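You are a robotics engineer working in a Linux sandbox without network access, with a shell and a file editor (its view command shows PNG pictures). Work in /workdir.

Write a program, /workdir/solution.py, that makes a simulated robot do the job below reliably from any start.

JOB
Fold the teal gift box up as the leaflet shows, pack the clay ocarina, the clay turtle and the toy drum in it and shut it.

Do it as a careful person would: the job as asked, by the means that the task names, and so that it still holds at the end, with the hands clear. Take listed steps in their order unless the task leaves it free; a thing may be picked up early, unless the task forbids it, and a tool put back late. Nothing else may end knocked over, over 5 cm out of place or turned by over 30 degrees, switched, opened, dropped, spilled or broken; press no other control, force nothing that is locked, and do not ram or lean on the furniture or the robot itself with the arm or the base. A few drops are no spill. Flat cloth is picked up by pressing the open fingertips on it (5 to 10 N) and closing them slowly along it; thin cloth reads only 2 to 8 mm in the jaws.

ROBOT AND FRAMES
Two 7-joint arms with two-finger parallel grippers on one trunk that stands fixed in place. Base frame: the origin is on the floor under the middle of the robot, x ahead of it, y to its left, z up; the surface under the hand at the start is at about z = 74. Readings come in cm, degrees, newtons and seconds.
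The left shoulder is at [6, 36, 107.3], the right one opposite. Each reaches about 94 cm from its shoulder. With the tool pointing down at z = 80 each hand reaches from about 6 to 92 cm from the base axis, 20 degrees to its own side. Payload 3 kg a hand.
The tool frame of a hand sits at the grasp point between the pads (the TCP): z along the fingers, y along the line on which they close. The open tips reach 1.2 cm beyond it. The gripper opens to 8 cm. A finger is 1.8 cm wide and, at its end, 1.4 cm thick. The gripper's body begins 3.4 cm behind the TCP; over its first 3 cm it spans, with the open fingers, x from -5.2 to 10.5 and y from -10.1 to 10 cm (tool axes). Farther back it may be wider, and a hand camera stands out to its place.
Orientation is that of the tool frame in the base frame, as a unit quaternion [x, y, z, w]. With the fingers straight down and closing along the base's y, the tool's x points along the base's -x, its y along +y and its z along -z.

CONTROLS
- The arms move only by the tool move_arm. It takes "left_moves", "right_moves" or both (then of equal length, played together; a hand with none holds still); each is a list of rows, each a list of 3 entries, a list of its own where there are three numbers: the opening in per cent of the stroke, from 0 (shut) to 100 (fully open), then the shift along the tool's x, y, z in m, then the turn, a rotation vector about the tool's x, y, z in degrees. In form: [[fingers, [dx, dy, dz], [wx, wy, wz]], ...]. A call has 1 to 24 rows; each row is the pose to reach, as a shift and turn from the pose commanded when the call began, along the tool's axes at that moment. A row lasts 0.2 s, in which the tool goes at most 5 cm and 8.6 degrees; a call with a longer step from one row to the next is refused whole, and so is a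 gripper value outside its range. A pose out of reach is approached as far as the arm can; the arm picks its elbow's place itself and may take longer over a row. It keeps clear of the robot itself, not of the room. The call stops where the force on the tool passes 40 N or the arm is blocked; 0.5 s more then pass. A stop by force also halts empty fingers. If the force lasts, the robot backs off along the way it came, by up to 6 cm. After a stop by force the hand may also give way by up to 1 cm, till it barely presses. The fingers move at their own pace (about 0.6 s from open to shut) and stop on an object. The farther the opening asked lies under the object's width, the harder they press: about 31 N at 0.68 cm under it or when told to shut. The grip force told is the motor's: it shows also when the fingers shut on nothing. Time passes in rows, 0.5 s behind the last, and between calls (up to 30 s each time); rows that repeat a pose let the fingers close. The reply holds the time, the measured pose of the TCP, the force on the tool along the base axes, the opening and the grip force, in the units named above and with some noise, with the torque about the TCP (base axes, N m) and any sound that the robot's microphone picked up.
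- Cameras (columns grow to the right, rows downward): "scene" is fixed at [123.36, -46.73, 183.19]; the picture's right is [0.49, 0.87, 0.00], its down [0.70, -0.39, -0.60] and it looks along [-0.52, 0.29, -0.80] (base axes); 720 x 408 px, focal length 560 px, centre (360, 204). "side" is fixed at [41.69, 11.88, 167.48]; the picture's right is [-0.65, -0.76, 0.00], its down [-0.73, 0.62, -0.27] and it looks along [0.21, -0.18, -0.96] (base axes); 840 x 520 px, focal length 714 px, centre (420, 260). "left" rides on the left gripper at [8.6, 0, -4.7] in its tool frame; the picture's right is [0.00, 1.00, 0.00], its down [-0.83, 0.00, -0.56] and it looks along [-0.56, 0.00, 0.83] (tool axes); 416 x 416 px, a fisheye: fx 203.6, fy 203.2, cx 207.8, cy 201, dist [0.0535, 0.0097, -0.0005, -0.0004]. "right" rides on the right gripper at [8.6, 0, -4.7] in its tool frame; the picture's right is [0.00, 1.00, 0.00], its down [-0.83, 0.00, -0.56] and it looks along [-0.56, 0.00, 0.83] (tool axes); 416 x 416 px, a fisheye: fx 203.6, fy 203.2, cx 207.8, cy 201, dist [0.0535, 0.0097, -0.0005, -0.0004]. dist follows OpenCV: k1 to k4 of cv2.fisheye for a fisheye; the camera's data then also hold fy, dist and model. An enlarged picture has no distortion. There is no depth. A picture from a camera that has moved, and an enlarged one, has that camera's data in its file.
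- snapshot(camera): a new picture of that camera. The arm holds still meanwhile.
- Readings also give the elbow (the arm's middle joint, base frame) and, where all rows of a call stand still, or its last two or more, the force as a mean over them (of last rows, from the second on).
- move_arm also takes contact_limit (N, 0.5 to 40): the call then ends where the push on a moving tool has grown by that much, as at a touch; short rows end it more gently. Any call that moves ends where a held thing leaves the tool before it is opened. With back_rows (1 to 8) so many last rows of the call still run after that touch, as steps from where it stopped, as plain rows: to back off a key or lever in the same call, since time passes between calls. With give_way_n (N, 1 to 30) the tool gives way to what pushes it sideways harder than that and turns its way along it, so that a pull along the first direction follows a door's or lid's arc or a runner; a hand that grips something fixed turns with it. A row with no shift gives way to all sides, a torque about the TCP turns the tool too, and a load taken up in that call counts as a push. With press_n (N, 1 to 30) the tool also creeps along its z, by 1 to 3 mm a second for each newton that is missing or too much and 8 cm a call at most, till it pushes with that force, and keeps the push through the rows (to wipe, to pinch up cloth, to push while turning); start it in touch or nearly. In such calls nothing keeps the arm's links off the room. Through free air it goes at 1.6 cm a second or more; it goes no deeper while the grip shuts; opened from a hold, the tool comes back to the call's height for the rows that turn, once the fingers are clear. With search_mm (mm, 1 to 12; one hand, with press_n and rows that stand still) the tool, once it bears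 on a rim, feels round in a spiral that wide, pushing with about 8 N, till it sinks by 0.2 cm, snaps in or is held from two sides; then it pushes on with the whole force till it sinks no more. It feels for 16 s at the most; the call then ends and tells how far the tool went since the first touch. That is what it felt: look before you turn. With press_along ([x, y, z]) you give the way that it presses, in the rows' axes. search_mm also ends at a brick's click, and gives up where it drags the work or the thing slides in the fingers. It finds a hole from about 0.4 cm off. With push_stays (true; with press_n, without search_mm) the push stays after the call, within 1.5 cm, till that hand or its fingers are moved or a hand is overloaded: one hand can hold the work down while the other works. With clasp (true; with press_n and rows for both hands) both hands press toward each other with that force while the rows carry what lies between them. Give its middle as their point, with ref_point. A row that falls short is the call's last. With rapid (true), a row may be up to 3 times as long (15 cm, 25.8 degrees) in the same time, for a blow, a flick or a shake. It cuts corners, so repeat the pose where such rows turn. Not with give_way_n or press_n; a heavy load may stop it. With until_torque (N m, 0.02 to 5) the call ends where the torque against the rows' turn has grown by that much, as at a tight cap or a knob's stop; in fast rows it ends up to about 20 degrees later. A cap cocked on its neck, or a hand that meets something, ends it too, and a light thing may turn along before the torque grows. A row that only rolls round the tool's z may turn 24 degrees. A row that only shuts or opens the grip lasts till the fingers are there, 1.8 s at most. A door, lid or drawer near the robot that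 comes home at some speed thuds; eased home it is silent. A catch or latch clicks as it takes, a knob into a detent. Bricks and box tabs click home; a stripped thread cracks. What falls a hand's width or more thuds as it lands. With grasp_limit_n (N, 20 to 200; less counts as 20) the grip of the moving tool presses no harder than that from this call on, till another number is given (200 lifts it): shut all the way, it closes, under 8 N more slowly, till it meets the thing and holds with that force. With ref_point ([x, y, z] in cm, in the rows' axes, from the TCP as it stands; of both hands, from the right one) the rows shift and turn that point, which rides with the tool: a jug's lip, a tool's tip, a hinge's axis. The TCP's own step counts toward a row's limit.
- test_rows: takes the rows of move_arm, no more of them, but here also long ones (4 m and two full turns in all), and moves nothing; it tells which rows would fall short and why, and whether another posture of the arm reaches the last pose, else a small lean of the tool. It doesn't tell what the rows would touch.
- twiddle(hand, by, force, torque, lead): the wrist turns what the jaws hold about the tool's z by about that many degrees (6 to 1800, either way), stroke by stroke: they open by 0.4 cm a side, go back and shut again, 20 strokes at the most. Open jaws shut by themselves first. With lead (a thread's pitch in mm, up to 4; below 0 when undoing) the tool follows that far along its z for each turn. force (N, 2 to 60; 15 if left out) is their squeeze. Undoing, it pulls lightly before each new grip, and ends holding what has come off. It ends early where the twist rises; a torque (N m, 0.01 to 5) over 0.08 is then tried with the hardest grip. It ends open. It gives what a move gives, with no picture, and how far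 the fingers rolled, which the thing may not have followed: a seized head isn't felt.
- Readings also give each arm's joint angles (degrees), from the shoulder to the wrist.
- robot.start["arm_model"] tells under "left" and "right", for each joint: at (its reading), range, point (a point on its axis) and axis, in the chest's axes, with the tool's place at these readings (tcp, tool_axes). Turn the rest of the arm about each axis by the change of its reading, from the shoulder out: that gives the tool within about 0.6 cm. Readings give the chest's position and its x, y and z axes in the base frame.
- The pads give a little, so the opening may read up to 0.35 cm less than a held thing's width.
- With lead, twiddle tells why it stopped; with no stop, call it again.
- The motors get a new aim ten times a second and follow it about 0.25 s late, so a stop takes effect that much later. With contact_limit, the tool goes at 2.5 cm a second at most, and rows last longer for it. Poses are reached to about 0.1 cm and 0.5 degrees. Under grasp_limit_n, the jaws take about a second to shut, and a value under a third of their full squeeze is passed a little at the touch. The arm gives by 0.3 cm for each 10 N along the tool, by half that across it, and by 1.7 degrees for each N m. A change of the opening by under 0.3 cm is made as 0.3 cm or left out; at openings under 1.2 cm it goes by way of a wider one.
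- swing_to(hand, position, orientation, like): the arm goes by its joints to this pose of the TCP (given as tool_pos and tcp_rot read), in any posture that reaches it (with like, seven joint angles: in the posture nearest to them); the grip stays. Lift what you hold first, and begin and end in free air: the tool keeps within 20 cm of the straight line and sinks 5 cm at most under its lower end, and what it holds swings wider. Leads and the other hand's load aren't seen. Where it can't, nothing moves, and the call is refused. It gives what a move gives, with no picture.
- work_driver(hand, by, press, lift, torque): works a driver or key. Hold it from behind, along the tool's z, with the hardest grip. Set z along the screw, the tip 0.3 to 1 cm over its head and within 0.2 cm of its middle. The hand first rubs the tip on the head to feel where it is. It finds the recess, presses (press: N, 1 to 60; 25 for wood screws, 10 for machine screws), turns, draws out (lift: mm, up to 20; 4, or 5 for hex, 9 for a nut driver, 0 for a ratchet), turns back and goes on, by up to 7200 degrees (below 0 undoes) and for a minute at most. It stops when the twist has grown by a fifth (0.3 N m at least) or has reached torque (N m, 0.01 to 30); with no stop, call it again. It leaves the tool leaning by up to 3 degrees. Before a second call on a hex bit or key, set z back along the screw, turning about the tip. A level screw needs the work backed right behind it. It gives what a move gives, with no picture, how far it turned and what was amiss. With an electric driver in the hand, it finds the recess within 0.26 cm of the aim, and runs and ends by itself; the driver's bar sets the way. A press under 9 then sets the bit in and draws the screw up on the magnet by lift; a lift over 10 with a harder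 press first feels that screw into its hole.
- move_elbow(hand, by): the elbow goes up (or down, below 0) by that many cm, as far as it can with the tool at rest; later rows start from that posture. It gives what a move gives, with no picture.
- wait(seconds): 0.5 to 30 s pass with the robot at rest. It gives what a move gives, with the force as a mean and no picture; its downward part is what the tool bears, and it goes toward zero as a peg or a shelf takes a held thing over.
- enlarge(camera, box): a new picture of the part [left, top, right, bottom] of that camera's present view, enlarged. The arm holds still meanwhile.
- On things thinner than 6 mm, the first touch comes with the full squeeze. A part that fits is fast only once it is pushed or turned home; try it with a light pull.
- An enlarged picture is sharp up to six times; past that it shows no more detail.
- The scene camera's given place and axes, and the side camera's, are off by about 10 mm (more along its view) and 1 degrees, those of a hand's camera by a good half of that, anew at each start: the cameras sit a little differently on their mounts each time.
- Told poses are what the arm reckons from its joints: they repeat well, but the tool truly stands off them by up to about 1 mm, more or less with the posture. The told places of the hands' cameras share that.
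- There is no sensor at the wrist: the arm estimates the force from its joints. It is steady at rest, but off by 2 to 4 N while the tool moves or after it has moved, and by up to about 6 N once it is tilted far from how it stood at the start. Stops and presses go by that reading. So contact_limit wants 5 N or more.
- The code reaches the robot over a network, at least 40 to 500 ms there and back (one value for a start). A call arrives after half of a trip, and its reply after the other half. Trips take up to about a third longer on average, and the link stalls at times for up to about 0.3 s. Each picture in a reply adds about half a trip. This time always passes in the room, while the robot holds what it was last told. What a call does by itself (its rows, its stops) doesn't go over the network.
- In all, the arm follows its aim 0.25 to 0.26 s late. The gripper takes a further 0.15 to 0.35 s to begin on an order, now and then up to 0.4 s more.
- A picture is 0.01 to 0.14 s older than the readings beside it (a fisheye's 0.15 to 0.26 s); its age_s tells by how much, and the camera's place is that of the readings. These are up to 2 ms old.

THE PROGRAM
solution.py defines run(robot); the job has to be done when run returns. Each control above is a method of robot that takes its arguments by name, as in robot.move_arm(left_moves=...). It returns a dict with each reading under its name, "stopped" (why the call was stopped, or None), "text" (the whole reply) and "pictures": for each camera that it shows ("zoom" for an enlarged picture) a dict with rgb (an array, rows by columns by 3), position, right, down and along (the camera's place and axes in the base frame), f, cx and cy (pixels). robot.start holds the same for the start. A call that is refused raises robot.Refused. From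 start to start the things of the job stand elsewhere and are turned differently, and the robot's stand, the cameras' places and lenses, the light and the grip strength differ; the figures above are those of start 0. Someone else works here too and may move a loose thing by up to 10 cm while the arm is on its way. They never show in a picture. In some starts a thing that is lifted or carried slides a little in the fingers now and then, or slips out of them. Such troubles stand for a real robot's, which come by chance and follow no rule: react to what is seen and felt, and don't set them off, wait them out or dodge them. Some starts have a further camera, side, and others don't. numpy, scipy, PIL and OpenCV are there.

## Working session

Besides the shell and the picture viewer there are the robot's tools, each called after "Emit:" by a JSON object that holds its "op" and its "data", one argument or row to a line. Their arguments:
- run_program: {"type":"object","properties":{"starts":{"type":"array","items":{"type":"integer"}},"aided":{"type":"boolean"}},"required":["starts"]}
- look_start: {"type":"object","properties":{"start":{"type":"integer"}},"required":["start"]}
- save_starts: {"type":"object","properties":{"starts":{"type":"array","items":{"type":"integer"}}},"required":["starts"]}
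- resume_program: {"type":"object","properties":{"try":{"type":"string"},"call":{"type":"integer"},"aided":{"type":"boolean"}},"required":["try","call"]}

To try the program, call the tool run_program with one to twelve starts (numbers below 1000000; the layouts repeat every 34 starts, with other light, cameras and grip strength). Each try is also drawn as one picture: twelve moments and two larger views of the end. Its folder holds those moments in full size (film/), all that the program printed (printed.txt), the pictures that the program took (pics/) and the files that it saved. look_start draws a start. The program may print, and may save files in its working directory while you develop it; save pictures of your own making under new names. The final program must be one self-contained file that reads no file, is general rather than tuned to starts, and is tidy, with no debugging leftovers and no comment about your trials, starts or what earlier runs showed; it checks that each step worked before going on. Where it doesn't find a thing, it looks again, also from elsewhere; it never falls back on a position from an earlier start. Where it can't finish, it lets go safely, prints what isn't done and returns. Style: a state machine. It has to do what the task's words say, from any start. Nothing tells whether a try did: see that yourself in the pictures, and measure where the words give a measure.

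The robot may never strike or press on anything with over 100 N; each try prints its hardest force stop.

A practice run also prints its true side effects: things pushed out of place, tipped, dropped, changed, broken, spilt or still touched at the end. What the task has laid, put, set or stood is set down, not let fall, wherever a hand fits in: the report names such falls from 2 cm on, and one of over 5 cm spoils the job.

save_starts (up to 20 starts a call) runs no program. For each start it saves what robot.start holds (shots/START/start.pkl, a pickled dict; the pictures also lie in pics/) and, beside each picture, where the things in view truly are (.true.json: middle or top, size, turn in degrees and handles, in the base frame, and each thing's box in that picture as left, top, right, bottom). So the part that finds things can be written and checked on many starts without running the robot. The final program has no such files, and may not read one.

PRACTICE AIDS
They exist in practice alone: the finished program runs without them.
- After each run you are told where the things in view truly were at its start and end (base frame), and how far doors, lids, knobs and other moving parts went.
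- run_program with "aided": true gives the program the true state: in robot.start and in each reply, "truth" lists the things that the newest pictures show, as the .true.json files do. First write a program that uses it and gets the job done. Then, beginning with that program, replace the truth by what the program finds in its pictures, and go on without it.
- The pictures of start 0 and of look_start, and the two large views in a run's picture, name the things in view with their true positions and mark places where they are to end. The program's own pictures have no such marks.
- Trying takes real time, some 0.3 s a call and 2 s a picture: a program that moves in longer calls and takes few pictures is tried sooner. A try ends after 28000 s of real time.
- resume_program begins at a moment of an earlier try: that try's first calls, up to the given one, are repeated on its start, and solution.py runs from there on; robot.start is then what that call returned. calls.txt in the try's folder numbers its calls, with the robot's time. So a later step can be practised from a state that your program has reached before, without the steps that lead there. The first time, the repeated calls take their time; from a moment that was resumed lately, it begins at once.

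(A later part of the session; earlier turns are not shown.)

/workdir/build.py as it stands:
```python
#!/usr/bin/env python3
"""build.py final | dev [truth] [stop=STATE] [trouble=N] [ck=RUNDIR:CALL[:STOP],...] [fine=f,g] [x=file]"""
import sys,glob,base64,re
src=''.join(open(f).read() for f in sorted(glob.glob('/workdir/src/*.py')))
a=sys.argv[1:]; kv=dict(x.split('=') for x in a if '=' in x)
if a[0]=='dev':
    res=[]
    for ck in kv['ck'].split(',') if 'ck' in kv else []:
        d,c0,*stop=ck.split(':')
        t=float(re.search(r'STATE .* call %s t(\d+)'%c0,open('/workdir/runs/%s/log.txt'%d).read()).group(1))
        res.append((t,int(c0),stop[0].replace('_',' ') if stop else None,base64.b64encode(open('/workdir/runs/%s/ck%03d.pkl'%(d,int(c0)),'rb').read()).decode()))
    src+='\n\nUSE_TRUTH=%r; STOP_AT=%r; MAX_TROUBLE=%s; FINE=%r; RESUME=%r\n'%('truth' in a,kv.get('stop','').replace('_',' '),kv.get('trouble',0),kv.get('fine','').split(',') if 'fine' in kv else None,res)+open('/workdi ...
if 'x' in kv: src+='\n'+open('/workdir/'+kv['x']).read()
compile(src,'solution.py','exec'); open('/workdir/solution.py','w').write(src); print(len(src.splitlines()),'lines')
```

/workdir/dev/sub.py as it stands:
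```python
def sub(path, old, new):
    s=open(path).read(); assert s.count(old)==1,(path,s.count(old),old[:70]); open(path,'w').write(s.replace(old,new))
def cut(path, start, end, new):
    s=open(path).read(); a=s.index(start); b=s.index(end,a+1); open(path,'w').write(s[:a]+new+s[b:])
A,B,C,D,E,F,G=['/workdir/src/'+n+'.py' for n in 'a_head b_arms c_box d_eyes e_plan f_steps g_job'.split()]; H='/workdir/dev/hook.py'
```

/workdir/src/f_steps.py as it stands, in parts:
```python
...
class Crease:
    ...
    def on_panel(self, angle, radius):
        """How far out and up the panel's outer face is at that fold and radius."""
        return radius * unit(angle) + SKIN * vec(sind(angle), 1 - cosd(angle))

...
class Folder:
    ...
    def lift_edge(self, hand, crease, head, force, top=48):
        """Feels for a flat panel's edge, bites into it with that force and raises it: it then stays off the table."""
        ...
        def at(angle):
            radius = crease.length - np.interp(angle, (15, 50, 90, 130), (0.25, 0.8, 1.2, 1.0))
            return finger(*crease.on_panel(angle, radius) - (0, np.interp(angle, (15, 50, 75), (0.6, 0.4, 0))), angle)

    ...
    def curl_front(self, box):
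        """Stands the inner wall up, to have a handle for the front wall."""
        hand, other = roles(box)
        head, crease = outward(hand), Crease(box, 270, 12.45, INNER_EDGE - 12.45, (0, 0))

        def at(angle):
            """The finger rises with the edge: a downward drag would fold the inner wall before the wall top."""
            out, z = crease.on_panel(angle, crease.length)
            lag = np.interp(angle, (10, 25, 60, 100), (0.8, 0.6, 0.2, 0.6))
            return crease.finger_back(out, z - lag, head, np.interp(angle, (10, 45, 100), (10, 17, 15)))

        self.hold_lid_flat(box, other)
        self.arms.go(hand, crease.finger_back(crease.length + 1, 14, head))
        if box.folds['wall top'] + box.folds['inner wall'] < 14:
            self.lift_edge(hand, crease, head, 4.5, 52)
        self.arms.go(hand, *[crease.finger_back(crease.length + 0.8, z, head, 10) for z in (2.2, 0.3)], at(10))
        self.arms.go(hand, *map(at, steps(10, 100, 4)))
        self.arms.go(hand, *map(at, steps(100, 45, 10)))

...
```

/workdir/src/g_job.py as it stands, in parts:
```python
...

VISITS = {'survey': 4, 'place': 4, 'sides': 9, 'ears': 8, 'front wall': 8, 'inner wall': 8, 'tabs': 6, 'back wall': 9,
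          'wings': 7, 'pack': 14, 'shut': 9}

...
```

```bash
cd /workdir && cat src/a_head.py src/b_arms.py; cat dev/x12.py; cat dev/gap.py; cat dev/ends.py
```

```text
"""Fold the teal gift box, pack three toys in it and shut it.

Lengths are in cm, angles in degrees. Box work is described in the box's own frame:
U across the box toward the robot's left, Y from the front wall toward the lid, Z up from the table.
"""
import re
from collections import Counter, namedtuple
from contextlib import suppress
from functools import partial

import cv2
import numpy as np
from scipy.ndimage import binary_fill_holes, map_coordinates
from scipy.spatial.transform import Rotation

HANDS = ('left', 'right')
SIDE = {'left': 1, 'right': -1}
OTHER = {'left': 'right', 'right': 'left'}
TABLE = 74.0
LEAFLET_LEAN = 0.5      # the leaflet leans away to the left by at least this much for each cm of height


def vec(*values):
    return np.array(values, float)


def sind(angle):
    return np.sin(np.radians(angle))


def cosd(angle):
    return np.cos(np.radians(angle))


def unit(angle):
    return vec(cosd(angle), sind(angle))


def lack(have, want):
    return max(0.0, want - have)


def steps(start, end, size):
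    """Values from just after start up to end, at most size apart."""
    return np.linspace(start, end, int(np.ceil(abs(end - start) / size - 1e-6)) + 1)[1:]


class Failed(Exception):
    """A step did not go as planned; the state machine looks again and decides."""


# ---------------------------------------------------------------- arms

TIP = 1.25              # fingertips beyond the TCP
FINGER = 1.25           # from a finger's pad to its back
HALF_WIDTH = 0.9        # half a finger's width
GRASP_LEVEL = 0.45      # fingertips over the floor when they take a toy
WRIST = 21.0            # wrist above the TCP, along the tool
REACH, FULL_REACH = 69.6, 71.7      # from the shoulder to the forearm's end: with ease, and at the most
ELBOW_ROOM = 28.5       # nearer to the trunk than this, two hands get in each other's way
FOREARM_ROOM = 13.5     # from the middle of the forearm's end to anything beside it
SHOULDER = {'left': vec(6, 36, 107.3), 'right': vec(6, -36, 107.3)}
MID_HEADING = {'left': 95.0, 'right': 230.0}    # middle of each wrist's travel
ELBOWS_UP = {'left': 15.0, 'right': 22.0}       # third joint, for elbows that stand up and only a little out
ELBOWS_OUT = {'left': 45.0, 'right': 42.0}      # the same, for forearms that keep apart close to the trunk
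ELBOW_IN = {'left': -26.0}                      # the same, for an elbow that keeps off the leaflet's top
DOWN = np.diag([1.0, -1.0, -1.0])

Pose = namedtuple('Pose', 'place axes opening')


def attitude(head, lean, roll):
    """Upright axes turned to a heading, leaned toward it and rolled toward its left."""
    return Rotation.from_euler('ZXY', [head, -roll, lean], degrees=True).as_matrix()


def hand_angles(hand, axes):
    """Heading (within the wrist's travel), lean and roll of a tool orientation."""
    head, roll, lean = Rotation.from_matrix(axes @ DOWN).as_euler('ZXY', degrees=True)
    return vec((head - MID_HEADING[hand] + 180) % 360 + MID_HEADING[hand] - 180, lean, -roll)


def twist(hand, pose):
    """How far the last joint stands from the middle of its travel in that pose, with the elbow up."""
    x, y, _ = pose.place - WRIST * pose.axes[:, 2] - SHOULDER[hand]
    return abs(hand_angles(hand, pose.axes)[0] - np.degrees(np.arctan2(y, x)) - 180 + 45 * SIDE[hand])


def forearm_end(hand, pose):
    """The forearm ends beside the wrist, toward the shoulder."""
    along = pose.axes[:, 2]
    wrist = pose.place - WRIST * along
    toward = np.cross(np.cross(along, SHOULDER[hand] - wrist), along)
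    return wrist + 8.8 * toward / np.linalg.norm(toward)


def stretch(hand, pose):
    """Distance from the shoulder to the forearm's end in that pose."""
    return np.linalg.norm(forearm_end(hand, pose) - SHOULDER[hand])


def within_reach(hand, pose):
    """That pose, drawn toward the shoulder as far as need be."""
    toward = SHOULDER[hand] - pose.place
    return pose._replace(place=pose.place + lack(REACH, stretch(hand, pose)) * toward / np.linalg.norm(toward))


def safe_drop(z):
    """How far the TCP may sink in one row from that height, so that a thing in its way is not struck hard."""
    return max(0.85, (z - TABLE - 8) / 2)


class Frame:
    """A frame on the table. With mirror set its first axis is flipped."""

    def __init__(self, x, y, yaw=0.0, mirror=False, z=TABLE):
        self.origin, self.mirror = vec(x, y, z), mirror
        self.axes = attitude(yaw, 0, 0) @ np.diag([-1.0 if mirror else 1.0, 1.0, 1.0])

    def world(self, points):
        return self.origin + np.asarray(points, float) @ self.axes.T

    def local(self, points):
        return (np.asarray(points, float) - self.origin) @ self.axes

    def pose(self, point, head, lean=0.0, roll=0.0, opening=0.0, ahead=0.0, aside=0.0):
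        """The pose that puts one spot of the fingertips' plane at point.

        The camera side of the hand faces head. The spot lies ahead (toward head) and aside
        (toward head + 90) of the middle between the tips.
        """
        turn = self.axes @ attitude(head, lean, roll)
        x, z = turn[:, 0], -turn[:, 2]
        return Pose(self.world(point) - turn @ vec(ahead, aside, -TIP), np.c_[x, np.cross(z, x), z], opening)


class Arms:
    """Moves the hands through poses given in the base frame and keeps the latest readings."""

    def __init__(self, robot):
        self.robot = robot
        self.reply = robot.start
        self.aim = {hand: self.measured(hand) for hand in HANDS}
        self.stale = set()      # hands whose aim was last taken from a reading under load
        self.clicks = 0
        self.upset = False

    def measured(self, hand):
        axes = Rotation.from_quat(self.reply[hand + '_tcp_rot']).as_matrix()
        return Pose(vec(*self.reply[hand + '_tool_pos']), axes, min(8.0, self.opening(hand)))

    def opening(self, hand):
        return self.reply[hand + '_opening']

    def grips(self, hand):
        return self.opening(hand) > self.aim[hand].opening + 0.1 and self.reply[hand + '_grasp_force'] > 5

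    def holds_toy(self, hand):
        return self.grips(hand) and self.aim[hand].opening == 0 and self.opening(hand) > 2.5

    def force(self, hand):
        return vec(*self.reply[hand + '_contact_force'])

    def tips(self, hand):
        pose = self.measured(hand)
        return pose.place + TIP * pose.axes[:, 2]

    def shifted(self, hand, shift, opening=None):
        aim = self.aim[hand]
        return Pose(aim.place + shift, aim.axes, aim.opening if opening is None else opening)

    def raised(self, hand, by, opening=None):
        return self.shifted(hand, vec(0, 0, by), opening)

    def between(self, hand, start, end):
        return self._rows({hand: [end]}, 2, 15, {hand: start})[hand]

    def _rows(self, ways, step, turn, starts):
        """Cuts the ways into short rows, the same number for each hand."""
        rows = {hand: [] for hand in ways}
        last = dict(starts)
        for index in range(len(next(iter(ways.values())))):
            legs = {}
            for hand, way in ways.items():
                legs[hand] = [np.r_[pose.place, hand_angles(hand, pose.axes), pose.opening]
                              for pose in (last[hand], way[index])]
                last[hand] = way[index]
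            count = 1
            for a, b in legs.values():
                dh, dl, dr = np.abs(b - a)[3:6]
                angle = np.sqrt(dh ** 2 + dl ** 2 + dr ** 2 + 2 * dh * dl * sind(max(abs(a[5]), abs(b[5]))))
                count = max(count, int(np.ceil(max(np.linalg.norm((b - a)[:3]) / step, angle / turn) - 1e-6)))
            share = 0.0
            while share < 1 - 1e-6:
                share = min(1.0, share + 1 / count,
                            *[share + safe_drop(a[2] + (b[2] - a[2]) * share) / (a[2] - b[2])
                              for a, b in legs.values() if b[2] < a[2]])
                for hand, (a, b) in legs.items():
                    v = a + (b - a) * share
                    rows[hand].append(Pose(v[:3], attitude(*v[3:6]) @ DOWN, v[6]))
        return rows

    def _send(self, rows, leeway, options):
        """One call of move_arm; the aims follow what the robot then holds."""
        moves = {}
        for hand, poses in rows.items():
            place, axes, _ = self.aim[hand]
            moves[hand + '_moves'] = [
                [float(np.clip(pose.opening * 12.5, 0, 100)), ((pose.place - place) @ axes / 100).tolist(),
                 np.degrees(Rotation.from_matrix(axes.T @ pose.axes).as_rotvec()).tolist()] for pose in poses]
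        self.reply = self.robot.move_arm(**moves, **options)
        self.clicks += sum(line.count('click') for line in self.reply['text'].splitlines() if line.startswith('heard'))
        stop = self.reply['stopped'] or ''
        let_slip = re.search(r'row (\d+).*left the tool', stop)
        gentle = 'press_n' in options or 'as much' in stop or let_slip
        trouble = stop if stop and not gentle else None
        for hand, poses in rows.items():
            goal, now = poses[-1], self.measured(hand)
            short = hand + ' hand out of reach' in self.reply['text']
            off = np.linalg.norm(goal.place - now.place)
            turned = np.degrees(Rotation.from_matrix(goal.axes.T @ now.axes).magnitude())
            if stop or gentle or short:
                self.aim[hand] = Pose(now.place, goal.axes if gentle and turned < 1.7 else now.axes, goal.opening)
                self.stale.add(hand)
                if short and not stop and off > leeway:
                    trouble = 'the %s hand fell short of its pose' % hand
                continue
            free = np.linalg.norm(goal.place - self.aim[hand].place) > 1 and np.linalg.norm(self.force(hand)) < 4.5
            if free and (hand in self.stale or off > 0.25 or turned > 0.9):
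                goal = Pose(now.place, now.axes if turned > 0.9 else goal.axes, goal.opening)
                self.stale.discard(hand)
            self.aim[hand] = goal
        if trouble:
            raise Failed(trouble)
        if let_slip:    # card slides out of the fingers in many a step; a lost toy shows in their opening
            rest = {hand: poses[int(let_slip.group(1)):] for hand, poses in rows.items()}
            return any(rest.values()) and self.move(rest, 4.9, 8.5, leeway, **options)
        return bool(stop)

    def move(self, ways, step=4.5, turn=8.0, leeway=0.7, **options):
        """Plays equally long lists of poses together; they may fall short by leeway. Tells whether a touch ended that."""
        rows = self._rows(ways, step, turn, self.aim)
        if len(next(iter(rows.values()))) <= 24:
            return self._send(rows, leeway, options)
        if self._send({hand: poses[:24] for hand, poses in rows.items()}, leeway, options):
            return True
        return self.move({hand: poses[24:] for hand, poses in rows.items()}, 4.9, 8.5, leeway, **options)

    def swing(self, hand, pose, like):
        self.reply = self.robot.swing_to(hand=hand, position=pose.place.tolist(), like=list(like),
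                                         orientation=Rotation.from_matrix(pose.axes).as_quat().tolist())
        self.aim[hand] = self.measured(hand)._replace(opening=self.aim[hand].opening)

    def set_elbows(self, rolls):
        """Brings the elbows, which wander, to that posture, where there is a way. The hands have to be in free air."""
        for hand, roll in rolls.items():
            angles = vec(*self.reply[hand + '_joint angles'])
            off = angles[2] - roll
            if abs(off) > 12:
                angles[[0, 2, 4]] += off, -off, -angles[4]
                with suppress(self.robot.Refused):
                    self.swing(hand, self.aim[hand], angles.tolist())

    def make_room(self, hand):
        """Close to the trunk, lowers an elbow that stands outward: that takes its forearm away from the other one."""
        _, pitch, roll, *_ = self.reply[hand + '_joint angles']
        if self.aim[hand].place[0] < 52 and pitch * sind(roll) > 2:
            self.reply = self.robot.move_elbow(hand=hand, by=-2.5)
            self.stale.add(hand)

    def unwind(self):
        """Swings an arm whose wrist has turned over up and back into the posture of the start."""
        for hand in HANDS:
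            angles = self.reply[hand + '_joint angles']
            if abs(angles[4]) > 120 or angles[5] < -15:
                (x, y, _), axes, opening = self.aim[hand]
                upright = attitude(hand_angles(hand, axes)[0], 0, 0) @ DOWN
                high = Pose(vec(np.clip(x, 45, 65), y + 6 * SIDE[hand], TABLE + 34), upright, opening)
                self.swing(hand, high, self.robot.start[hand + '_joint angles'])

    def go(self, hand, *poses, **options):
        return self.move({hand: poses}, **options)

    def touch(self, hand, goal, step=0.3):
        """Goes toward goal till the hand meets something."""
        return self.go(hand, goal, step=step, contact_limit=5)

    def press(self, hand, force, way=None, stay=False):
        """Presses straight down with that force, on the spot or along a way."""
        aim = self.aim[hand]
        self.go(hand, *way or [aim] * 4, press_n=force, push_stays=stay, press_along=(-aim.axes[2]).tolist())

    def grip(self, hand, pose, force):
        """Shuts the fingers in that pose and tells the width of what they hold."""
        self.go(hand, *[pose._replace(opening=0.0)] * 3, grasp_limit_n=force)
        return self.opening(hand)


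_fw=Job.front_wall
def fw(self):
    _fw(self); return 'done'
Job.front_wall=fw
"""gap.py RUNPREFIX.. : least gap between the arms (capsule model) for each step, from logged joint angles"""
import pickle,glob,re,sys,numpy as np
from scipy.spatial.transform import Rotation
M=pickle.load(open(sorted(glob.glob('/workdir/shots/*/start.pkl'))[0],'rb'))['arm_model']
def fk(hand,q):
    m=M[hand]; R=np.eye(3); t=np.zeros(3); out=[]
    for p0,a0,at,a in zip(m['point'],m['axis'],m['at'],q):
        p,ax=R@np.array(p0)+t,R@np.array(a0); out.append((p+(0,0,107.3),ax))
        r=Rotation.from_rotvec(ax*np.radians(a-at)).as_matrix(); R=r@R; t=r@(t-p)+p
    return out,R@np.array(m['tcp'])+t+(0,0,107.3),R@np.array(m['tool_axes']).T
def balls(hand,q):
    J,tcp,A=fk(hand,q); c,ax=J[5]; inn=ax*(1 if hand=='right' else -1); up=J[4][1]*(1 if hand=='left' else -1)
    w=tcp-21*A[:,2]; B=[]
    def cap(a,b,r,n):
        for s in np.linspace(0,1,7): B.append((*(a+(b-a)*s),r,n))
    cap(c,c+8.5*inn,4.5,0); cap(c+9.5*inn+3*up,c+7*inn+20*up,3.2,1); cap(c+21*up,c+31*up,6,2); cap(c,w,4.5,3); cap(w-3*A[:,2],w+9*A[:,2],4.5,4)
    e,ea=J[3]; cap(e-6*ea,e+6*ea,6,5)
    return np.array(B)
N='bulge strut upper l6 wrist elbow'.split()
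def gap(ql,qr):
    a,b=balls('left',ql),balls('right',qr); d=np.linalg.norm(a[:,None,:3]-b[None,:,:3],axis=2)-a[:,None,3]-b[None,:,3]
    i,j=np.unravel_index(d.argmin(),d.shape); return d.min(),N[int(a[i,4])]+'/'+N[int(b[j,4])]
if __name__=='__main__':
    for r in sorted(sum((glob.glob('/workdir/runs/%s*/log.txt'%a) for a in sys.argv[1:]),[])):
        best={}; state=''
        for l in open(r):
            if l.startswith('STATE'): state=l[6:l.index(' call')]
            m=re.search(r' q (\[.*?\]) (\[.*?\])',l)
            if m:
                g,n=gap(eval(m[1]),eval(m[2])); w=l.split(); best[state]=min(best.get(state,(99,)),(g,w[0],w[2].split('/')[0],n,'LEANT'*('leant' in l)))
        print(r.split('/')[-2],' | '.join('%s %.1f #%s %s %s%s'%(s,*v) for s,v in best.items() if v[0]<3))
from scipy.optimize import least_squares
def swivel(hand,q,j3):
    _,t,A=fk(hand,q); q=np.array(q,float)
    for g in np.linspace(q[2],j3,6)[1:]:
        def f(x):
            _,t2,A2=fk(hand,x); return np.r_[t2-t,20*Rotation.from_matrix(A2@A.T).as_rotvec(),x[2]-g]
        q=least_squares(f,q).x
    return q
"""ends.py RUNPREFIX : for each try, the last look into the packed tray and the last look at the shut box"""
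import sys,glob,cv2,numpy as np,re
sys.path.insert(0,'/workdir/dev')
tiles=[]
for r in sorted(glob.glob('/workdir/runs/%s_*'%sys.argv[1])):
    c=[l.split() for l in open(r+'/calls.txt')]; e=[int(l[0]) for l in c if l[-1]=='enlarge']
    pics=sorted(glob.glob(r+'/pics/*_zoom.png'))
    pairs=[i for i,n in enumerate(e) if n-1 in e]
    col=[]
    for i in (pairs[-2],pairs[-1]):
        im=cv2.imread(pics[i]); h,w=im.shape[:2]; im=cv2.resize(im[int(.12*h):int(.72*h),int(.2*w):int(.8*w)],(250,250),interpolation=cv2.INTER_CUBIC); col.append(im)
    cv2.putText(col[0],r.split('start')[1],(4,18),0,0.6,(255,255,255),2)
    tiles.append(np.vstack(col))
while len(tiles)%6: tiles.append(tiles[0]*0)
cv2.imwrite('/tmp/ends.png',np.vstack([np.hstack(tiles[i:i+6]) for i in range(0,len(tiles),6)]))
```

```bash
cd /workdir && ls runs | tail -22; cat dev/hook.py | head -80; for r in runs/120*; do echo $r; cut -c1-190 $r/log.txt | head -50; done
```

```text
115_start170
115_start176
115_start180
115_start185
115_start186
115_start190
115_start191
115_start192
115_start194
115_start195
115_start196
115_start197
116_start176
116_start185
116_start194
116_start195
117_start185
118_start185
119_start218
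119_start220
119_start231
120_start231


# ======== development hook (not part of the final program)
import pickle, base64, traceback, time
np.set_printoptions(precision=2, suppress=True, linewidth=200)
LOG=open('log.txt','w',buffering=1)
_print=print
def log(*a): LOG.write(' '.join(str(x) for x in a)+'\n')
def print(*a): log('##',*a); _print(*a)
SHORT={n:''.join(w[0] for w in n.split()) for n in CREASES}; SHORT.update({'lid':'l','flap':'f'})
class Spy:
    def __init__(s,robot):
        s.r=robot; s.start=robot.start; s.Refused=robot.Refused; s.T={}; s.fresh=set(); s.n=0; s.job=None; s.take(robot.start); s.time=robot.start.get('time_s',0)
    def take(s,r):
        for t in r.get('truth',[]): s.T[t['name']]=t; s.fresh.add(t['name'])
        s.time=r.get('time_s',getattr(s,'time',0)); return r
    def folds(s,only=None):
        b=s.T.get('teal gift box'); out={}
        if not b: return out
        for n,t in s.T.items():
            if 'now' in t and n.startswith('teal gift box ') and (only is None or n in only):
                k=n[14:].replace('lid wing','wing').replace('lid flap','flap')
                if b['yaw']>0: k=k.replace('left','L').replace('right','left').replace('L','right')
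                out[k]=t['now']
        return out
    def enlarge(s,**k): s.n+=1; return s.take(s.r.enlarge(**k))
    def swing_to(s,**k):
        s.n+=1; a=s.job.arms.reply[k['hand']+'_joint angles']; r=s.take(s.r.swing_to(**k)); log('  %d t%.0f swing'%(s.n,s.time),k['hand'],a,r[k['hand']+'_joint angles'],r['stopped'] or ''); return r
    def move_elbow(s,**k):
        s.n+=1; a=s.job.arms.reply[k['hand']+'_joint angles']; r=s.take(s.r.move_elbow(**k)); log('  %d t%.0f swing'%(s.n,s.time),k['hand'],'elbow',a,r[k['hand']+'_joint angles'],r['stopped'] or '','SHORT'*('out of reach' in r['text'])); return r
    def test_rows(s,**k): s.n+=1; return s.r.test_rows(**k)
    def wait(s,**k): s.n+=1; return s.take(s.r.wait(**k))
    def move_arm(s,**k):
        s.n+=1; before=s.folds(); r=s.take(s.r.move_arm(**k)); j=s.job; o=''
        who=[f.name for f in traceback.extract_stack()[:-1] if f.name not in ('go','move','_send','run','<module>','state','<genexpr>')][-2:]
        for h in HANDS:
            if h+'_moves' in k or np.linalg.norm(r[h+'_contact_force'])>30:
                F=j.box or Frame(0,0); R=Rotation.from_quat(r[h+'_tcp_rot']).as_matrix()
                o+=' %s(%.2f %.2f %.2f|%.0f %.0f %.0f|%.1f)'%(h[0].upper(),*F.local(vec(*r[h+'_tool_pos'])+TIP*R[:,2]),*vec(*r[h+'_contact_force'])@F.axes,r[h+'_opening'])
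        b=s.T.get('teal gift box')
        if b and j.box:
            p=j.box.local(b['centre'])
            if abs(p[:2]).max()>0.25 or b.get('tilt'): o+=' box %.1f %.1f t%s'%(*p[:2],b.get('tilt'))
        for n in ('leaflet',*KINDS):
            c=s.T.get(n,{}).get('centre'); l=s.__dict__.setdefault('at',{}).setdefault(n,c) or c; s.at[n]=l
            if c and np.hypot(c[0]-l[0],c[1]-l[1])>(0.15 if n=='leaflet' else 0.6): o+=' MOVED %s %.1f %.1f'%(n.split()[-1],c[0]-l[0],c[1]-l[1]); s.at[n]=c
        o+=' '+' '.join('%s=%.0f'%(SHORT[n],a) for n,a in s.folds().items() if abs(a-before.get(n,0))>2)
        ex=[l for l in r['text'].split('\n') if l.strip() and not l.startswith(('time_s','left_','right_','chest','left joints','right joints','stops so far'))]
        o+=' q %s %s'%(r['left_joint angles'],r['right_joint angles'])
        ex=[l[:150] for l in ex if 'as much' not in l and 'press_n' not in k or l.startswith('heard')]
        if r['stopped'] and ('blocked' in r['stopped'] or 'passed its' in r['stopped']): log('FULL',repr(r['text']))
        log('  %d t%.0f'%(s.n,s.time),'/'.join(who)+('*' if r['stopped'] else ''),o,*ex)
        return r
def run(robot):
    spy=Spy(robot); job=Job(spy); spy.job=job; state0='survey'; looks=[]
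    stop_at=STOP_AT; globals()['JOB']=job
    if RESUME and spy.time>5:
        _,spy.n,stop,data=min(RESUME,key=lambda r:abs(r[0]-spy.time)); stop_at=stop or STOP_AT
        st=pickle.loads(base64.b64decode(data)); state0=st['state']; job.mounts=st['mounts']; job.loose=st['loose']; job.box=Box(*st['stand'],st['folds'])
        job.toys={n:Toy(*t) for n,t in st['toys'].items()}; job.desk=Desk.__new__(Desk); job.desk.__dict__.update(st['desk']); job.arms.clicks=st['clicks']; job.arms.upset=st.get('upset',False)
    view0=job.view
    def view(hand,part=WIDE):
        r=spy.enlarge(camera=hand,box=part); p=r['pictures']['zoom']; v=View(hand,p,job.arms.measured(hand).axes); v.mount(job.mounts[hand])
        v.raw=dict(hand=hand,picture=p,axes=v.tool_axes,mount=job.mounts[hand],n=spy.n)
        if part!=WIDE or job.desk is None: pickle.dump(dict(v.raw,truth=dict(spy.T)),open('view%03d.pkl'%spy.n,'wb'))
        return v
    job.view=view
    match0=job.match
    def match(views):
        t=time.process_time(); b=match0(views); tb=spy.T.get('teal gift box'); tf=spy.folds()
        pickle.dump(dict(views=[v.raw for v in views],stand=job.box.stand,folds=job.box.folds,expected=job.expected,loose=job.loose,truth=dict(spy.T),true_folds=tf),open('look%03d.pkl'%spy.n,'wb'))
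        o='LOOK %d (%.1f %.1f %.1f) mis %.3f cpu %.1f'%(spy.n,*b.stand,misfit(views,b),time.process_time()-t)
        if tb: o+=' err %.2f %.2f %.1f'%(*b.local(tb['centre'])[:2],(b.stand[2]-tb['yaw']+180)%360-180)
        log(o,' '.join('%s=%.0f%s'%(SHORT[n],b.folds[n],'/%.0f'%tf[n] if n in tf else '') for n in job.loose))
        if USE_TRUTH and tb:
            good=np.abs(b.local(tb['centre'])[:2]).max()<0.35 and abs((b.stand[2]-tb['yaw']+180)%360-180)<1.3
            return Box(*(b.stand if good else (*tb['centre'][:2],tb['yaw'])),{**b.folds,**tf})
        return b
    job.match=match
    misfit0=misfit
runs/120_start231
STATE front wall call 104 t243
  105 t247 hold_lid_flat/send  R(-2.84 16.46 13.91|-0 -2 2|0.0)  q [17.2, 14.4, 23.6, 106.8, -6.8, 59.9, -46.1] [-11.4, 35.9, 26.2, 97.1, 0.0, 67.8, -170.1]
  106 t250 hold/send  R(-2.86 16.38 1.40|3 1 3|0.0)  q [17.2, 14.5, 23.6, 106.8, -6.8, 59.9, -46.1] [-9.2, 48.9, 23.3, 95.7, -4.0, 56.8, -170.3]
  107 t252 touch/send*  R(-2.84 16.39 0.81|0 0 2|0.0)  q [17.2, 14.5, 23.6, 106.8, -6.8, 59.9, -46.1] [-9.0, 49.7, 23.2, 95.4, -4.3, 56.4, -170.2]
  108 t254 press/send  R(-2.86 16.40 0.57|-0 -7 21|0.0)  q [17.2, 14.5, 23.6, 106.8, -6.8, 59.9, -46.1] [-8.9, 50.0, 23.1, 95.3, -4.5, 56.1, -170.1]
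  109 t255 curl_front/send  L(9.20 -3.84 22.74|0 -0 0|5.0)  q [23.4, 13.2, 27.0, 117.3, -8.0, 50.9, -34.7] [-8.9, 50.0, 23.1, 95.2, -4.5, 56.2, -170.1]
  110 t256 curl_front/send  L(3.71 -13.50 17.47|0 -0 1|2.0)  q [31.7, 17.3, 29.3, 121.4, -12.6, 44.0, -20.4] [-8.9, 50.0, 23.1, 95.3, -4.5, 56.1, -170.1]
  111 t258 curl_front/send  L(0.01 -19.99 13.97|1 -1 1|0.0)  q [38.7, 22.5, 29.4, 120.5, -16.7, 40.8, -10.4] [-8.9, 50.0, 23.1, 95.2, -4.5, 56.1, -170.1]
  112 t260 lift_edge/send  L(0.05 -19.99 8.54|1 -1 1|0.0)  q [41.2, 28.9, 26.0, 120.2, -21.6, 35.3, -7.2] [-8.9, 50.0, 23.2, 95.2, -4.5, 56.1, -170.1]
  113 t261 lift_edge/send  L(-0.01 -20.00 5.96|0 -1 0|0.0)  q [42.7, 32.1, 24.2, 119.6, -23.7, 32.8, -5.7] [-8.9, 50.0, 23.2, 95.2, -4.5, 56.1, -170.1]
  114 t262 lift_edge/send  L(0.05 -20.03 3.40|-0 -0 2|0.0)  q [44.1, 35.3, 22.2, 118.8, -25.7, 30.4, -4.4] [-8.9, 50.0, 23.2, 95.2, -4.5, 56.1, -170.1]
  115 t264 lift_edge/send  L(-0.03 -20.08 1.47|-1 -0 0|0.0)  q [45.3, 38.0, 20.8, 117.7, -27.0, 28.8, -3.4] [-8.9, 50.0, 23.2, 95.2, -4.5, 56.1, -170.1]
  116 t266 touch/send  L(-0.04 -19.85 0.32|-0 -1 2|0.0)  q [45.8, 39.6, 20.0, 117.0, -27.7, 28.0, -3.1] [-8.9, 50.0, 23.2, 95.2, -4.5, 56.1, -170.1]
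  117 t269 touch/send  L(-0.03 -19.85 -0.03|1 -1 6|0.0)  q [46.0, 40.0, 19.7, 116.8, -27.9, 27.7, -3.0] [-8.9, 50.0, 23.2, 95.2, -4.5, 56.1, -170.1]
  118 t270 lift_edge/send  L(-0.01 -19.76 0.01|-1 -1 0|0.0)  q [45.9, 40.0, 19.7, 116.8, -27.9, 27.7, -3.1] [-8.9, 50.0, 23.2, 95.2, -4.5, 56.1, -170.1]
  119 t272 touch/send*  L(0.03 -19.13 0.00|-0 -1 0|0.0)  q [45.4, 40.2, 19.7, 116.3, -27.8, 27.9, -3.8] [-8.9, 50.0, 23.1, 95.2, -4.6, 55.9, -170.1]
  120 t273 lift_edge/send  L(-0.07 -19.07 0.04|2 -7 2|0.0)  q [45.3, 40.3, 19.9, 116.1, -27.7, 28.1, -4.0] [-8.9, 50.1, 23.1, 95.2, -4.6, 55.8, -170.1]
  121 t275 lift_edge/send  L(-0.06 -19.05 0.66|0 -6 -0|0.0) box -0.1 0.1 t1  q [44.8, 39.5, 20.4, 116.4, -27.2, 28.7, -4.3] [-8.9, 50.0, 23.1, 95.2, -4.6, 55.8, -170.1]
  122 t276 lift_edge/send  L(-0.06 -18.93 1.39|2 -7 -0|0.0) box -0.1 0.1 t2  q [46.9, 37.9, 18.6, 117.2, -29.2, 28.4, -1.9] [-8.9, 50.1, 23.1, 95.0, -4.6, 55.9, -170.1]
  123 t278 lift_edge/send  L(-0.03 -18.69 1.99|0 -8 1|0.0) wt=6 iw=5 fw=6 q [50.3, 36.3, 15.5, 117.9, -32.7, 27.8, 2.4] [-8.9, 50.1, 23.1, 95.0, -4.6, 55.8, -170.1]
  124 t279 lift_edge/send  L(-0.04 -18.39 2.66|1 -9 1|0.0) wt=9 iw=8 q [52.7, 35.0, 13.2, 118.5, -35.3, 27.6, 5.6] [-8.9, 50.1, 23.1, 95.1, -4.6, 55.7, -170.2]
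  125 t280 lift_edge/send  L(-0.06 -18.00 3.30|3 -10 2|0.0) wt=14 iw=13 q [55.3, 33.9, 10.6, 118.9, -38.7, 27.4, 8.9] [-8.9, 50.1, 23.1, 95.1, -4.6, 55.6, -170.2]
  126 t282 lift_edge/send  L(-0.10 -17.28 3.81|1 -8 2|0.0) wt=28 iw=16 fw=3 q [57.3, 33.3, 8.5, 118.8, -41.4, 27.8, 11.6] [-8.9, 50.2, 23.1, 95.0, -4.6, 55.7, -170.2]
  127 t283 lift_edge/send  L(-0.06 -19.35 2.35|0 1 2|0.0) wt=9 iw=2 fw=-0 q [56.4, 34.7, 10.7, 119.2, -38.9, 26.9, 10.4] [-8.9, 50.1, 23.1, 95.0, -4.6, 55.7, -170.2]
  128 t284 lift_edge/send  L(0.02 -20.09 1.99|-1 -0 0|0.0)  q [55.6, 35.1, 11.7, 119.5, -37.7, 26.7, 9.6] [-8.9, 50.1, 23.1, 95.0, -4.6, 55.7, -170.2]
  129 t286 curl_front/send  L(-0.04 -19.91 0.33|0 -1 1|0.0)  q [56.3, 37.5, 10.6, 118.3, -38.8, 25.5, 10.5] [-8.9, 50.1, 23.1, 95.0, -4.6, 55.7, -170.2]
  130 t287 curl_front/send  L(0.03 -19.25 0.21|2 -8 8|0.0)  q [55.4, 37.9, 10.9, 117.9, -38.5, 25.4, 9.4] [-8.9, 50.2, 23.1, 95.0, -4.6, 55.7, -170.2]
  131 t289 curl_front/send  L(0.04 -18.81 1.02|1 -1 -1|0.0)  q [57.3, 36.6, 9.0, 118.3, -40.5, 25.7, 11.7] [-8.9, 50.1, 23.1, 95.0, -4.6, 55.7, -170.2]
  132 t290 curl_front/send  L(0.01 -18.41 2.18|1 -6 -0|0.0) wt=15 iw=6 fw=4 q [58.9, 35.0, 7.6, 118.7, -42.2, 26.6, 13.6] [-8.9, 50.1, 23.1, 95.0, -4.6, 55.7, -170.2]
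  133 t292 curl_front/send  L(-0.02 -17.82 3.16|3 -7 1|0.0) wt=22 iw=11 q [60.3, 33.7, 6.2, 118.9, -44.0, 27.3, 15.4] [-8.9, 50.2, 23.1, 95.0, -4.7, 55.7, -170.2]
  134 t293 curl_front/send  L(-0.03 -17.06 4.05|2 -7 2|0.0) wt=31 iw=16 q [59.2, 32.8, 6.7, 118.9, -43.2, 27.9, 13.7] [-8.9, 50.2, 23.1, 95.0, -4.7, 55.7, -170.2]
  135 t294 curl_front/send  L(-0.01 -16.08 4.56|2 -5 4|0.0) wt=46 fw=0 q [57.8, 32.6, 7.4, 118.4, -42.0, 28.6, 11.4] [-8.9, 50.2, 23.1, 95.0, -4.7, 55.7, -170.2]
  136 t296 curl_front/send  L(-0.01 -15.04 5.02|5 -6 7|0.0) wt=58 q [56.4, 32.5, 7.8, 117.9, -41.1, 28.5, 9.4] [-8.9, 50.2, 23.1, 95.0, -4.7, 55.7, -170.2]
  137 t297 curl_front/send  L(-0.04 -13.82 4.79|0 -4 3|0.0) wt=72 q [55.2, 33.4, 8.0, 116.7, -40.4, 28.6, 7.6] [-8.9, 50.1, 23.1, 95.0, -4.6, 55.7, -170.2]
  138 t299 curl_front/send  L(-0.03 -13.07 4.52|0 -3 3|0.0) wt=82 q [54.3, 34.1, 8.2, 115.9, -39.8, 28.8, 6.3] [-8.9, 50.1, 23.1, 95.0, -4.6, 55.7, -170.2]
  139 t300 curl_front/send  L(0.01 -15.55 4.45|1 -1 1|0.0) box -0.2 0.2 t1 wt=54 iw=8 fw=3 q [57.2, 32.9, 7.3, 118.1, -42.0, 28.1, 10.9] [-8.9, 50.1, 23.1, 95.0, -4.6, 55.7, -170.2]
  140 t302 curl_front/send  L(0.09 -17.58 3.06|-0 -0 0|0.0) wt=40 iw=5 fw=1 q [60.2, 33.8, 6.0, 118.9, -44.6, 27.2, 15.6] [-8.9, 50.1, 23.2, 95.0, -4.6, 55.7, -170.2]
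  141 t303 rise/send  L(3.89 -17.62 18.47|0 -1 -0|0.0) R(-6.69 16.39 15.02|0 0 2|0.0) box -0.3 -0.0 t0  q [52.8, 9.7, 14.0, 129.7, -29.9, 37.9, 0.3] [-16.0, 34.1, 27.4, 98.5, -1.0, 69.2, -17
     resync right 0.98 0.0
  142 t307 views_from/send  L(15.07 6.78 27.98|1 -1 -1|8.0) R(-14.98 6.85 28.08|2 1 -1|8.0) box -0.3 -0.0 t0  q [31.1, 14.2, 7.6, 105.9, -2.0, 60.0, -49.9] [-18.8, -7.5, 22.7, 132.4, 3.3, 54
LOOK 144 (48.1 -17.6 270.4) mis 0.031 cpu 0.3 err -0.10 -0.08 -0.6 ls=78/74 rs=82/81 fw=2/1 wt=28/40 iw=17/5
TOYS oca(16.4 26.9)e0.4 tur(20.1 12.7)e0.3 dru(18.5 -2.0)e0.2
## The box is folded, packed and shut.
END t307 lbe=85 rbe=86 ls=74 rs=81 lfe=86 rfe=86 lw=0 rw=0 bw=-0 l=0 f=0 wt=40 iw=5 fw=1
```

```bash
cd /workdir && PYTHONPATH=dev python3 - <<'E'
from sub import *
sub(F,"self.lift_edge(hand, crease, head, 4.5, 52)","self.lift_edge(hand, crease, head, 4.5, 62)")
sub(G,"'front wall': 8, 'inner wall': 8, 'tabs': 6, 'back wall': 9,\n          'wings'","'front wall': 12, 'inner wall': 8, 'tabs': 6, 'back wall': 9,\n          'wings'")
E
sed -n 80,140p dev/hook.py; ./build.py dev ck=119_start231:104,116_start194:115,116_start195:101,119_start218:113 fine=lift_edge,curl_front x=dev/x12.py
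```

```text
    misfit0=misfit
    def misfit1(views,b):
        m=misfit0(views,b)
        if traceback.extract_stack()[-2].name=='shut': log('AJAR? %.0f %.3f'%(b.lid_slope(),m)); cv2.imwrite('ajar%03d.png'%spy.n,views[0].rgb[:,:,::-1].astype(np.uint8))
        return m
    globals()['misfit']=misfit1
    send0=job.arms._send
    def send(rows,lw,o):
        r=send0(rows,lw,o)
        for h,p in rows.items():
            a=job.arms.aim[h]; off=np.linalg.norm(a.place-p[-1].place); t=np.degrees(Rotation.from_matrix(a.axes.T@p[-1].axes).magnitude())
            if not o and (off>0.25 or t>0.5): log('     resync',h,'%.2f %.1f'%(off,t))
        return r
    job.arms._send=send
    see0=job.see_toys
    def see(views):
        out=see0(views); log('TOYS',*['%s%s(%.1f %.1f)%s'%(n[-7:].split()[-1][:3],'' if n in out else '?',*job.box.local(t.place)[:2],'e%.1f'%np.linalg.norm(t.place[:2]-spy.T[n]['centre'][:2]) if n in spy.T else '') for n,t in job.toys.items()]); return out
    job.see_toys=see
    def wrap(name):
        fn=getattr(job,name.replace(' ','_'))
        def state():
            log('STATE',name,'call',spy.n,'t%.0f'%spy.time)
            if job.desk: pickle.dump(dict(state=name,mounts=job.mounts,loose=job.loose,stand=job.box.stand,folds=job.box.folds,toys={n:tuple(t) for n,t in job.toys.items()},desk=job.desk.__dict__,clicks=job.arms.clicks),open('ck%03d.pkl'%spy.n,'wb'))
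            nxt=fn()
            if name=='survey': log('DESK',job.desk.near,job.desk.right,job.box.stand,job.mounts,spy.T.get('teal gift box'))
            return 'done' if nxt==stop_at else nxt
        setattr(job,name.replace(' ','_'),state)
    for name in VISITS: wrap(name)
    if FINE:
        move0=job.arms.move
        def move(ways,step=4.5,turn=8.0,leeway=0.7,**o):
            if o or not any(f.name in FINE for f in traceback.extract_stack()[-3:]): return move0(ways,step,turn,leeway,**o)
            rows=job.arms._rows(ways,step,turn,job.arms.aim); n=len(next(iter(rows.values())))
            for i in range(0,n,3): job.arms._send({h:p[i:i+3] for h,p in rows.items()},leeway,o)
            return False
        job.arms.move=move
    if MAX_TROUBLE:
        go0=job.let_go; count=[0]
        def let_go():
            go0(); count[0]+=1
            if count[0]>=MAX_TROUBLE:
                try: job.look()
                except Failed: pass
                raise StopIteration
        job.let_go=let_go
    try: job.run(state0)
    except StopIteration: log('STOPPED')
    except Exception: log(traceback.format_exc()); raise
    log('END t%.0f'%spy.time,' '.join('%s=%.0f'%(SHORT[n],a) for n,a in spy.folds().items()))
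1840 lines
```

Emit:
{"op": "resume_program", "data": {
  "try": "116_start194",
  "call": 115,
  "aided": true
}}

```text
start 194: the program ran to its end; ended at 348 s after 42 calls; force stops 0; side effects: none; picture: runs/121_start194/film.png
truly, at the start (base frame, cm): teal gift box middle [55.5, -0.3, 74.1], turned -121.0 degrees; clay ocarina middle [59.2, 21.1, 75.1], turned -24.0 degrees; teal gift box inside top [55.6, -0.4, 74.3], turned -121.0 degrees; clay turtle middle [67.2, 21.3, 75.1], turned -17.0 degrees; toy drum middle [49.6, 23.4, 75.1], turned 70.0 degrees; teal gift box right side middle [50.2, -9.1, 74.1], turned to -0.0 degrees (shut 90.0, open 0.0); teal gift box right front ear middle [41.9, -4.1, 74.1], turned to -0.0 degrees (shut 90.0, open 0.0); teal gift box front wall middle [47.1, 4.7, 74.1], turned to -0.0 degrees (shut 90.0, open 0.0); leaflet middle [53.0, 39.5, 87.3], turned -3.0 degrees; teal gift box wall top middle [44.7, 6.2, 74.1], turned to -0.0 degrees (shut 90.0, open 0.0); teal gift box right back ear middle [58.5, -14.1, 74.1], turned to 0.0 degrees (shut 90.0, open 0.0); teal gift box inner wall middle [42.2, 7.6, 74.1], turned to 0.0 degrees (shut 90.0, open 0.0); teal gift box back wall middle [63.8, -5.3, 74.1], turned to -0.0 degrees (shut 90.0, open 0.0); teal gift box left side middle [60.7, 8.4, 74.1], turned to -0.0 degrees (shut 90.0, open 0.0); teal gift box left front ear middle [52.4, 13.4, 74.1], turned to -0.0 degrees (shut 90.0, open 0.0); teal gift box right lid wing middle [67.3, -18.1, 74.1], turned to 0.0 degrees (shut 90.0, open 0.0)
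truly, at the end (base frame, cm): teal gift box middle [48.3, -8.2, 74.2], turned -90.0 degrees; clay ocarina middle [59.2, 21.1, 75.1], turned -24.0 degrees; teal gift box inside top [48.5, -8.2, 74.3], turned -90.0 degrees; clay turtle middle [67.2, 21.3, 75.1], turned -17.0 degrees; toy drum middle [49.6, 23.4, 75.1], turned 70.0 degrees; teal gift box left back ear middle [55.3, -2.5, 77.4], turned to 86.1 degrees (shut 90.0, open 0.0); teal gift box right back ear middle [55.3, -13.4, 77.1], turned to 88.0 degrees (shut 90.0, open 0.0); teal gift box right side middle [48.4, -16.3, 76.7], turned to 81.7 degrees (shut 90.0, open 0.0); teal gift box left side middle [48.3, 0.1, 76.6], turned to 73.5 degrees (shut 90.0, open 0.0); teal gift box left front ear middle [41.3, -2.7, 77.4], turned to 86.4 degrees (shut 90.0, open 0.0); teal gift box right front ear middle [41.4, -13.4, 77.1], turned to 85.8 degrees (shut 90.0, open 0.0); teal gift box right lid wing middle [67.7, -17.2, 74.2], turned to 0.1 degrees (shut 90.0, open 0.0); teal gift box left lid wing middle [67.5, 1.0, 74.2], turned to 0.4 degrees (shut 90.0, open 0.0); teal gift box back wall middle [58.1, -8.2, 74.2], turned to -0.0 degrees (shut 90.0, open 0.0); teal gift box lid middle [67.3, -8.1, 74.1], turned to 0.0 degrees (shut 90.0, open 0.0); teal gift box front wall middle [38.6, -8.3, 74.2], turned to 0.6 degrees (shut 90.0, open 0.0)
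truly, parts that move: teal gift box right side turns from 90 (shut) to 0 (open) degrees: -0 at the start, -12.6 to 154 on the way, 81.7 at the end; teal gift box right front ear turns from 90 (shut) to 0 (open) degrees: -0 at the start, -53 to 160.9 on the way, 85.8 at the end; teal gift box front wall turns from 90 (shut) to 0 (open) degrees: -0 at the start, -0 to 7.2 on the way, 0.6 at the end; teal gift box wall top turns from 90 (shut) to 0 (open) degrees: -0 at the start, -0 to 40.4 on the way, 16.3 at the end; teal gift box right back ear turns from 90 (shut) to 0 (open) degrees: 0 at the start, -52.9 to 164.8 on the way, 88 at the end; teal gift box inner wall turns from 90 (shut) to 0 (open) degrees: 0 at the start, 0 to 15.8 on the way, 2.8 at the end; teal gift box back wall turns from 90 (shut) to 0 (open) degrees: -0 at the start, -0.1 to 1.9 on the way, -0 at the end; teal gift box left side turns from 90 (shut) to 0 (open) degrees: -0 at the start, -0 to 152.1 on the way, 73.5 at the end
The box is folded, packed and shut.
```

```bash
cd /workdir && sed 's/ q \[.*\] \[[^]]*\]//' runs/121_start194/log.txt | cut -c1-150 | tail -34
```

```text
  127 t299 touch/send  L(-0.01 -19.82 0.33|0 -1 1|0.1) box -0.1 0.4 t0 
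  128 t302 touch/send*  L(0.02 -19.89 -0.06|0 -0 1|0.0) box -0.1 0.4 t0 
  129 t304 lift_edge/send  L(0.01 -19.75 -0.08|0 -1 0|0.0) box -0.1 0.4 t0 
  130 t306 touch/send*  L(0.02 -18.91 -0.05|-1 -1 -0|0.0) box -0.1 0.4 t0 
  131 t307 lift_edge/send  L(-0.07 -18.79 -0.04|0 -6 2|0.0) box -0.1 0.5 t0 
  132 t309 lift_edge/send  L(-0.04 -18.73 0.66|-1 -6 1|0.0) box -0.1 0.5 t1 
  133 t310 lift_edge/send  L(-0.05 -18.60 1.35|0 -4 0|0.0) box -0.1 0.6 t3 
  134 t312 lift_edge/send  L(-0.00 -18.35 2.00|1 -7 -0|0.0) box -0.1 0.6 t0 fw=6 wt=6 iw=5
  135 t313 lift_edge/send  L(-0.04 -18.02 2.73|1 -8 1|0.0) box -0.1 0.6 t0 wt=10 iw=9
  136 t315 lift_edge/send  L(-0.06 -17.57 3.25|1 -10 3|0.0) box -0.1 0.6 t0 wt=15 iw=14
  137 t316 lift_edge/send  L(-0.08 -16.94 3.75|1 -8 3|0.0) box -0.1 0.6 t0 fw=2 wt=28
  138 t318 lift_edge/send  L(-0.09 -16.20 4.23|-1 -7 3|0.0) box -0.1 0.6 t0 fw=0 wt=40
  139 t319 lift_edge/send  L(-0.03 -18.23 2.80|1 0 1|0.0) box -0.1 0.6 t0 wt=16 iw=3
  140 t321 lift_edge/send  L(0.07 -19.96 1.81|-1 -0 1|0.0) box -0.1 0.6 t0 
  141 t322 curl_front/send  L(-0.01 -19.76 0.27|-0 -2 2|0.0) box -0.1 0.6 t0 
  142 t324 curl_front/send  L(-0.03 -19.14 0.17|3 -10 11|0.0) box -0.1 0.6 t0 
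  143 t325 curl_front/send  L(-0.05 -18.65 0.99|-1 -1 0|0.0) box -0.1 0.6 t0 
  144 t327 curl_front/send  L(-0.03 -18.16 2.05|0 -1 -0|0.0) box -0.1 0.6 t0 
  145 t328 curl_front/send  L(0.00 -17.47 3.03|1 -1 1|0.0) box -0.1 0.6 t0 
  146 t330 curl_front/send  L(-0.00 -16.64 3.88|0 -1 1|0.0) box -0.1 0.6 t0 
  147 t331 curl_front/send  L(-0.06 -15.73 4.37|1 0 1|0.0) box -0.1 0.6 t0 
  148 t333 curl_front/send  L(0.02 -14.71 4.56|-0 -1 1|0.0) box -0.1 0.6 t0 
  149 t334 curl_front/send  L(0.01 -13.59 4.55|0 -1 0|0.0) box -0.1 0.6 t0 
  150 t336 curl_front/send  L(-0.02 -12.93 4.40|-1 -1 1|0.0) box -0.1 0.6 t0 
  151 t337 curl_front/send  L(-0.02 -15.40 4.44|-0 -0 1|0.0) box -0.1 0.6 t0 
  152 t338 curl_front/send  L(0.03 -17.45 3.00|-0 -0 1|0.0) box -0.1 0.6 t0 
  153 t340 rise/send  L(3.83 -17.45 18.47|0 1 0|0.0) R(-6.69 16.42 15.00|2 -2 -1|0.0) box -0.2 0.4 t0 
     resync right 1.03 0.0
  154 t344 views_from/send  L(14.97 6.74 27.95|-1 -2 0|8.0) R(-14.97 6.76 28.02|1 -0 -1|8.0) box -0.2 0.4 t0 
  155 t346 swing left [38.5, 5.1, -7.9, 118.1, 0.9, 56.9, -58.9] [16.6, 5.2, 14.5, 118.2, -1.5, 56.8, -57.2] 
LOOK 157 (48.0 -8.2 270.9) mis 0.030 cpu 0.3 err -0.04 0.26 0.9 ls=80/74 rs=83/82 fw=0/1 wt=15/16 iw=5/3
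TOYS oca(29.3 11.3)e0.4 tur(29.4 18.6)e1.1 dru(31.9 1.6)e0.6
## The box is folded, packed and shut.
END t346 lbe=86 rbe=88 rs=82 ls=74 lfe=86 rfe=86 lw=0 rw=0 bw=-0 l=0 fw=1 f=0 wt=16 iw=3
```

```bash
cd /workdir && PYTHONPATH=dev python3 - <<'E'
from sub import *
sub(F,"""            out, z = crease.on_panel(angle, crease.length)
            lag = np.interp(angle, (10, 25, 60, 100), (0.8, 0.6, 0.2, 0.6))""","""            out, z = crease.on_panel(angle, crease.length - np.interp(angle, (35, 65), (0.25, 0)))
            lag = np.interp(angle, (10, 18, 25, 60, 100), (0.4, 0.6, 0.5, 0.2, 0.6))""")
sub(F,"for z in (2.2, 0.3)], at(10))","for z in (2.2, 0.5)], at(10))")
E
./build.py dev ck=119_start231:104,116_start194:115,116_start195:101,119_start218:113 fine=curl_front x=dev/x12.py
```

```text
1840 lines
```

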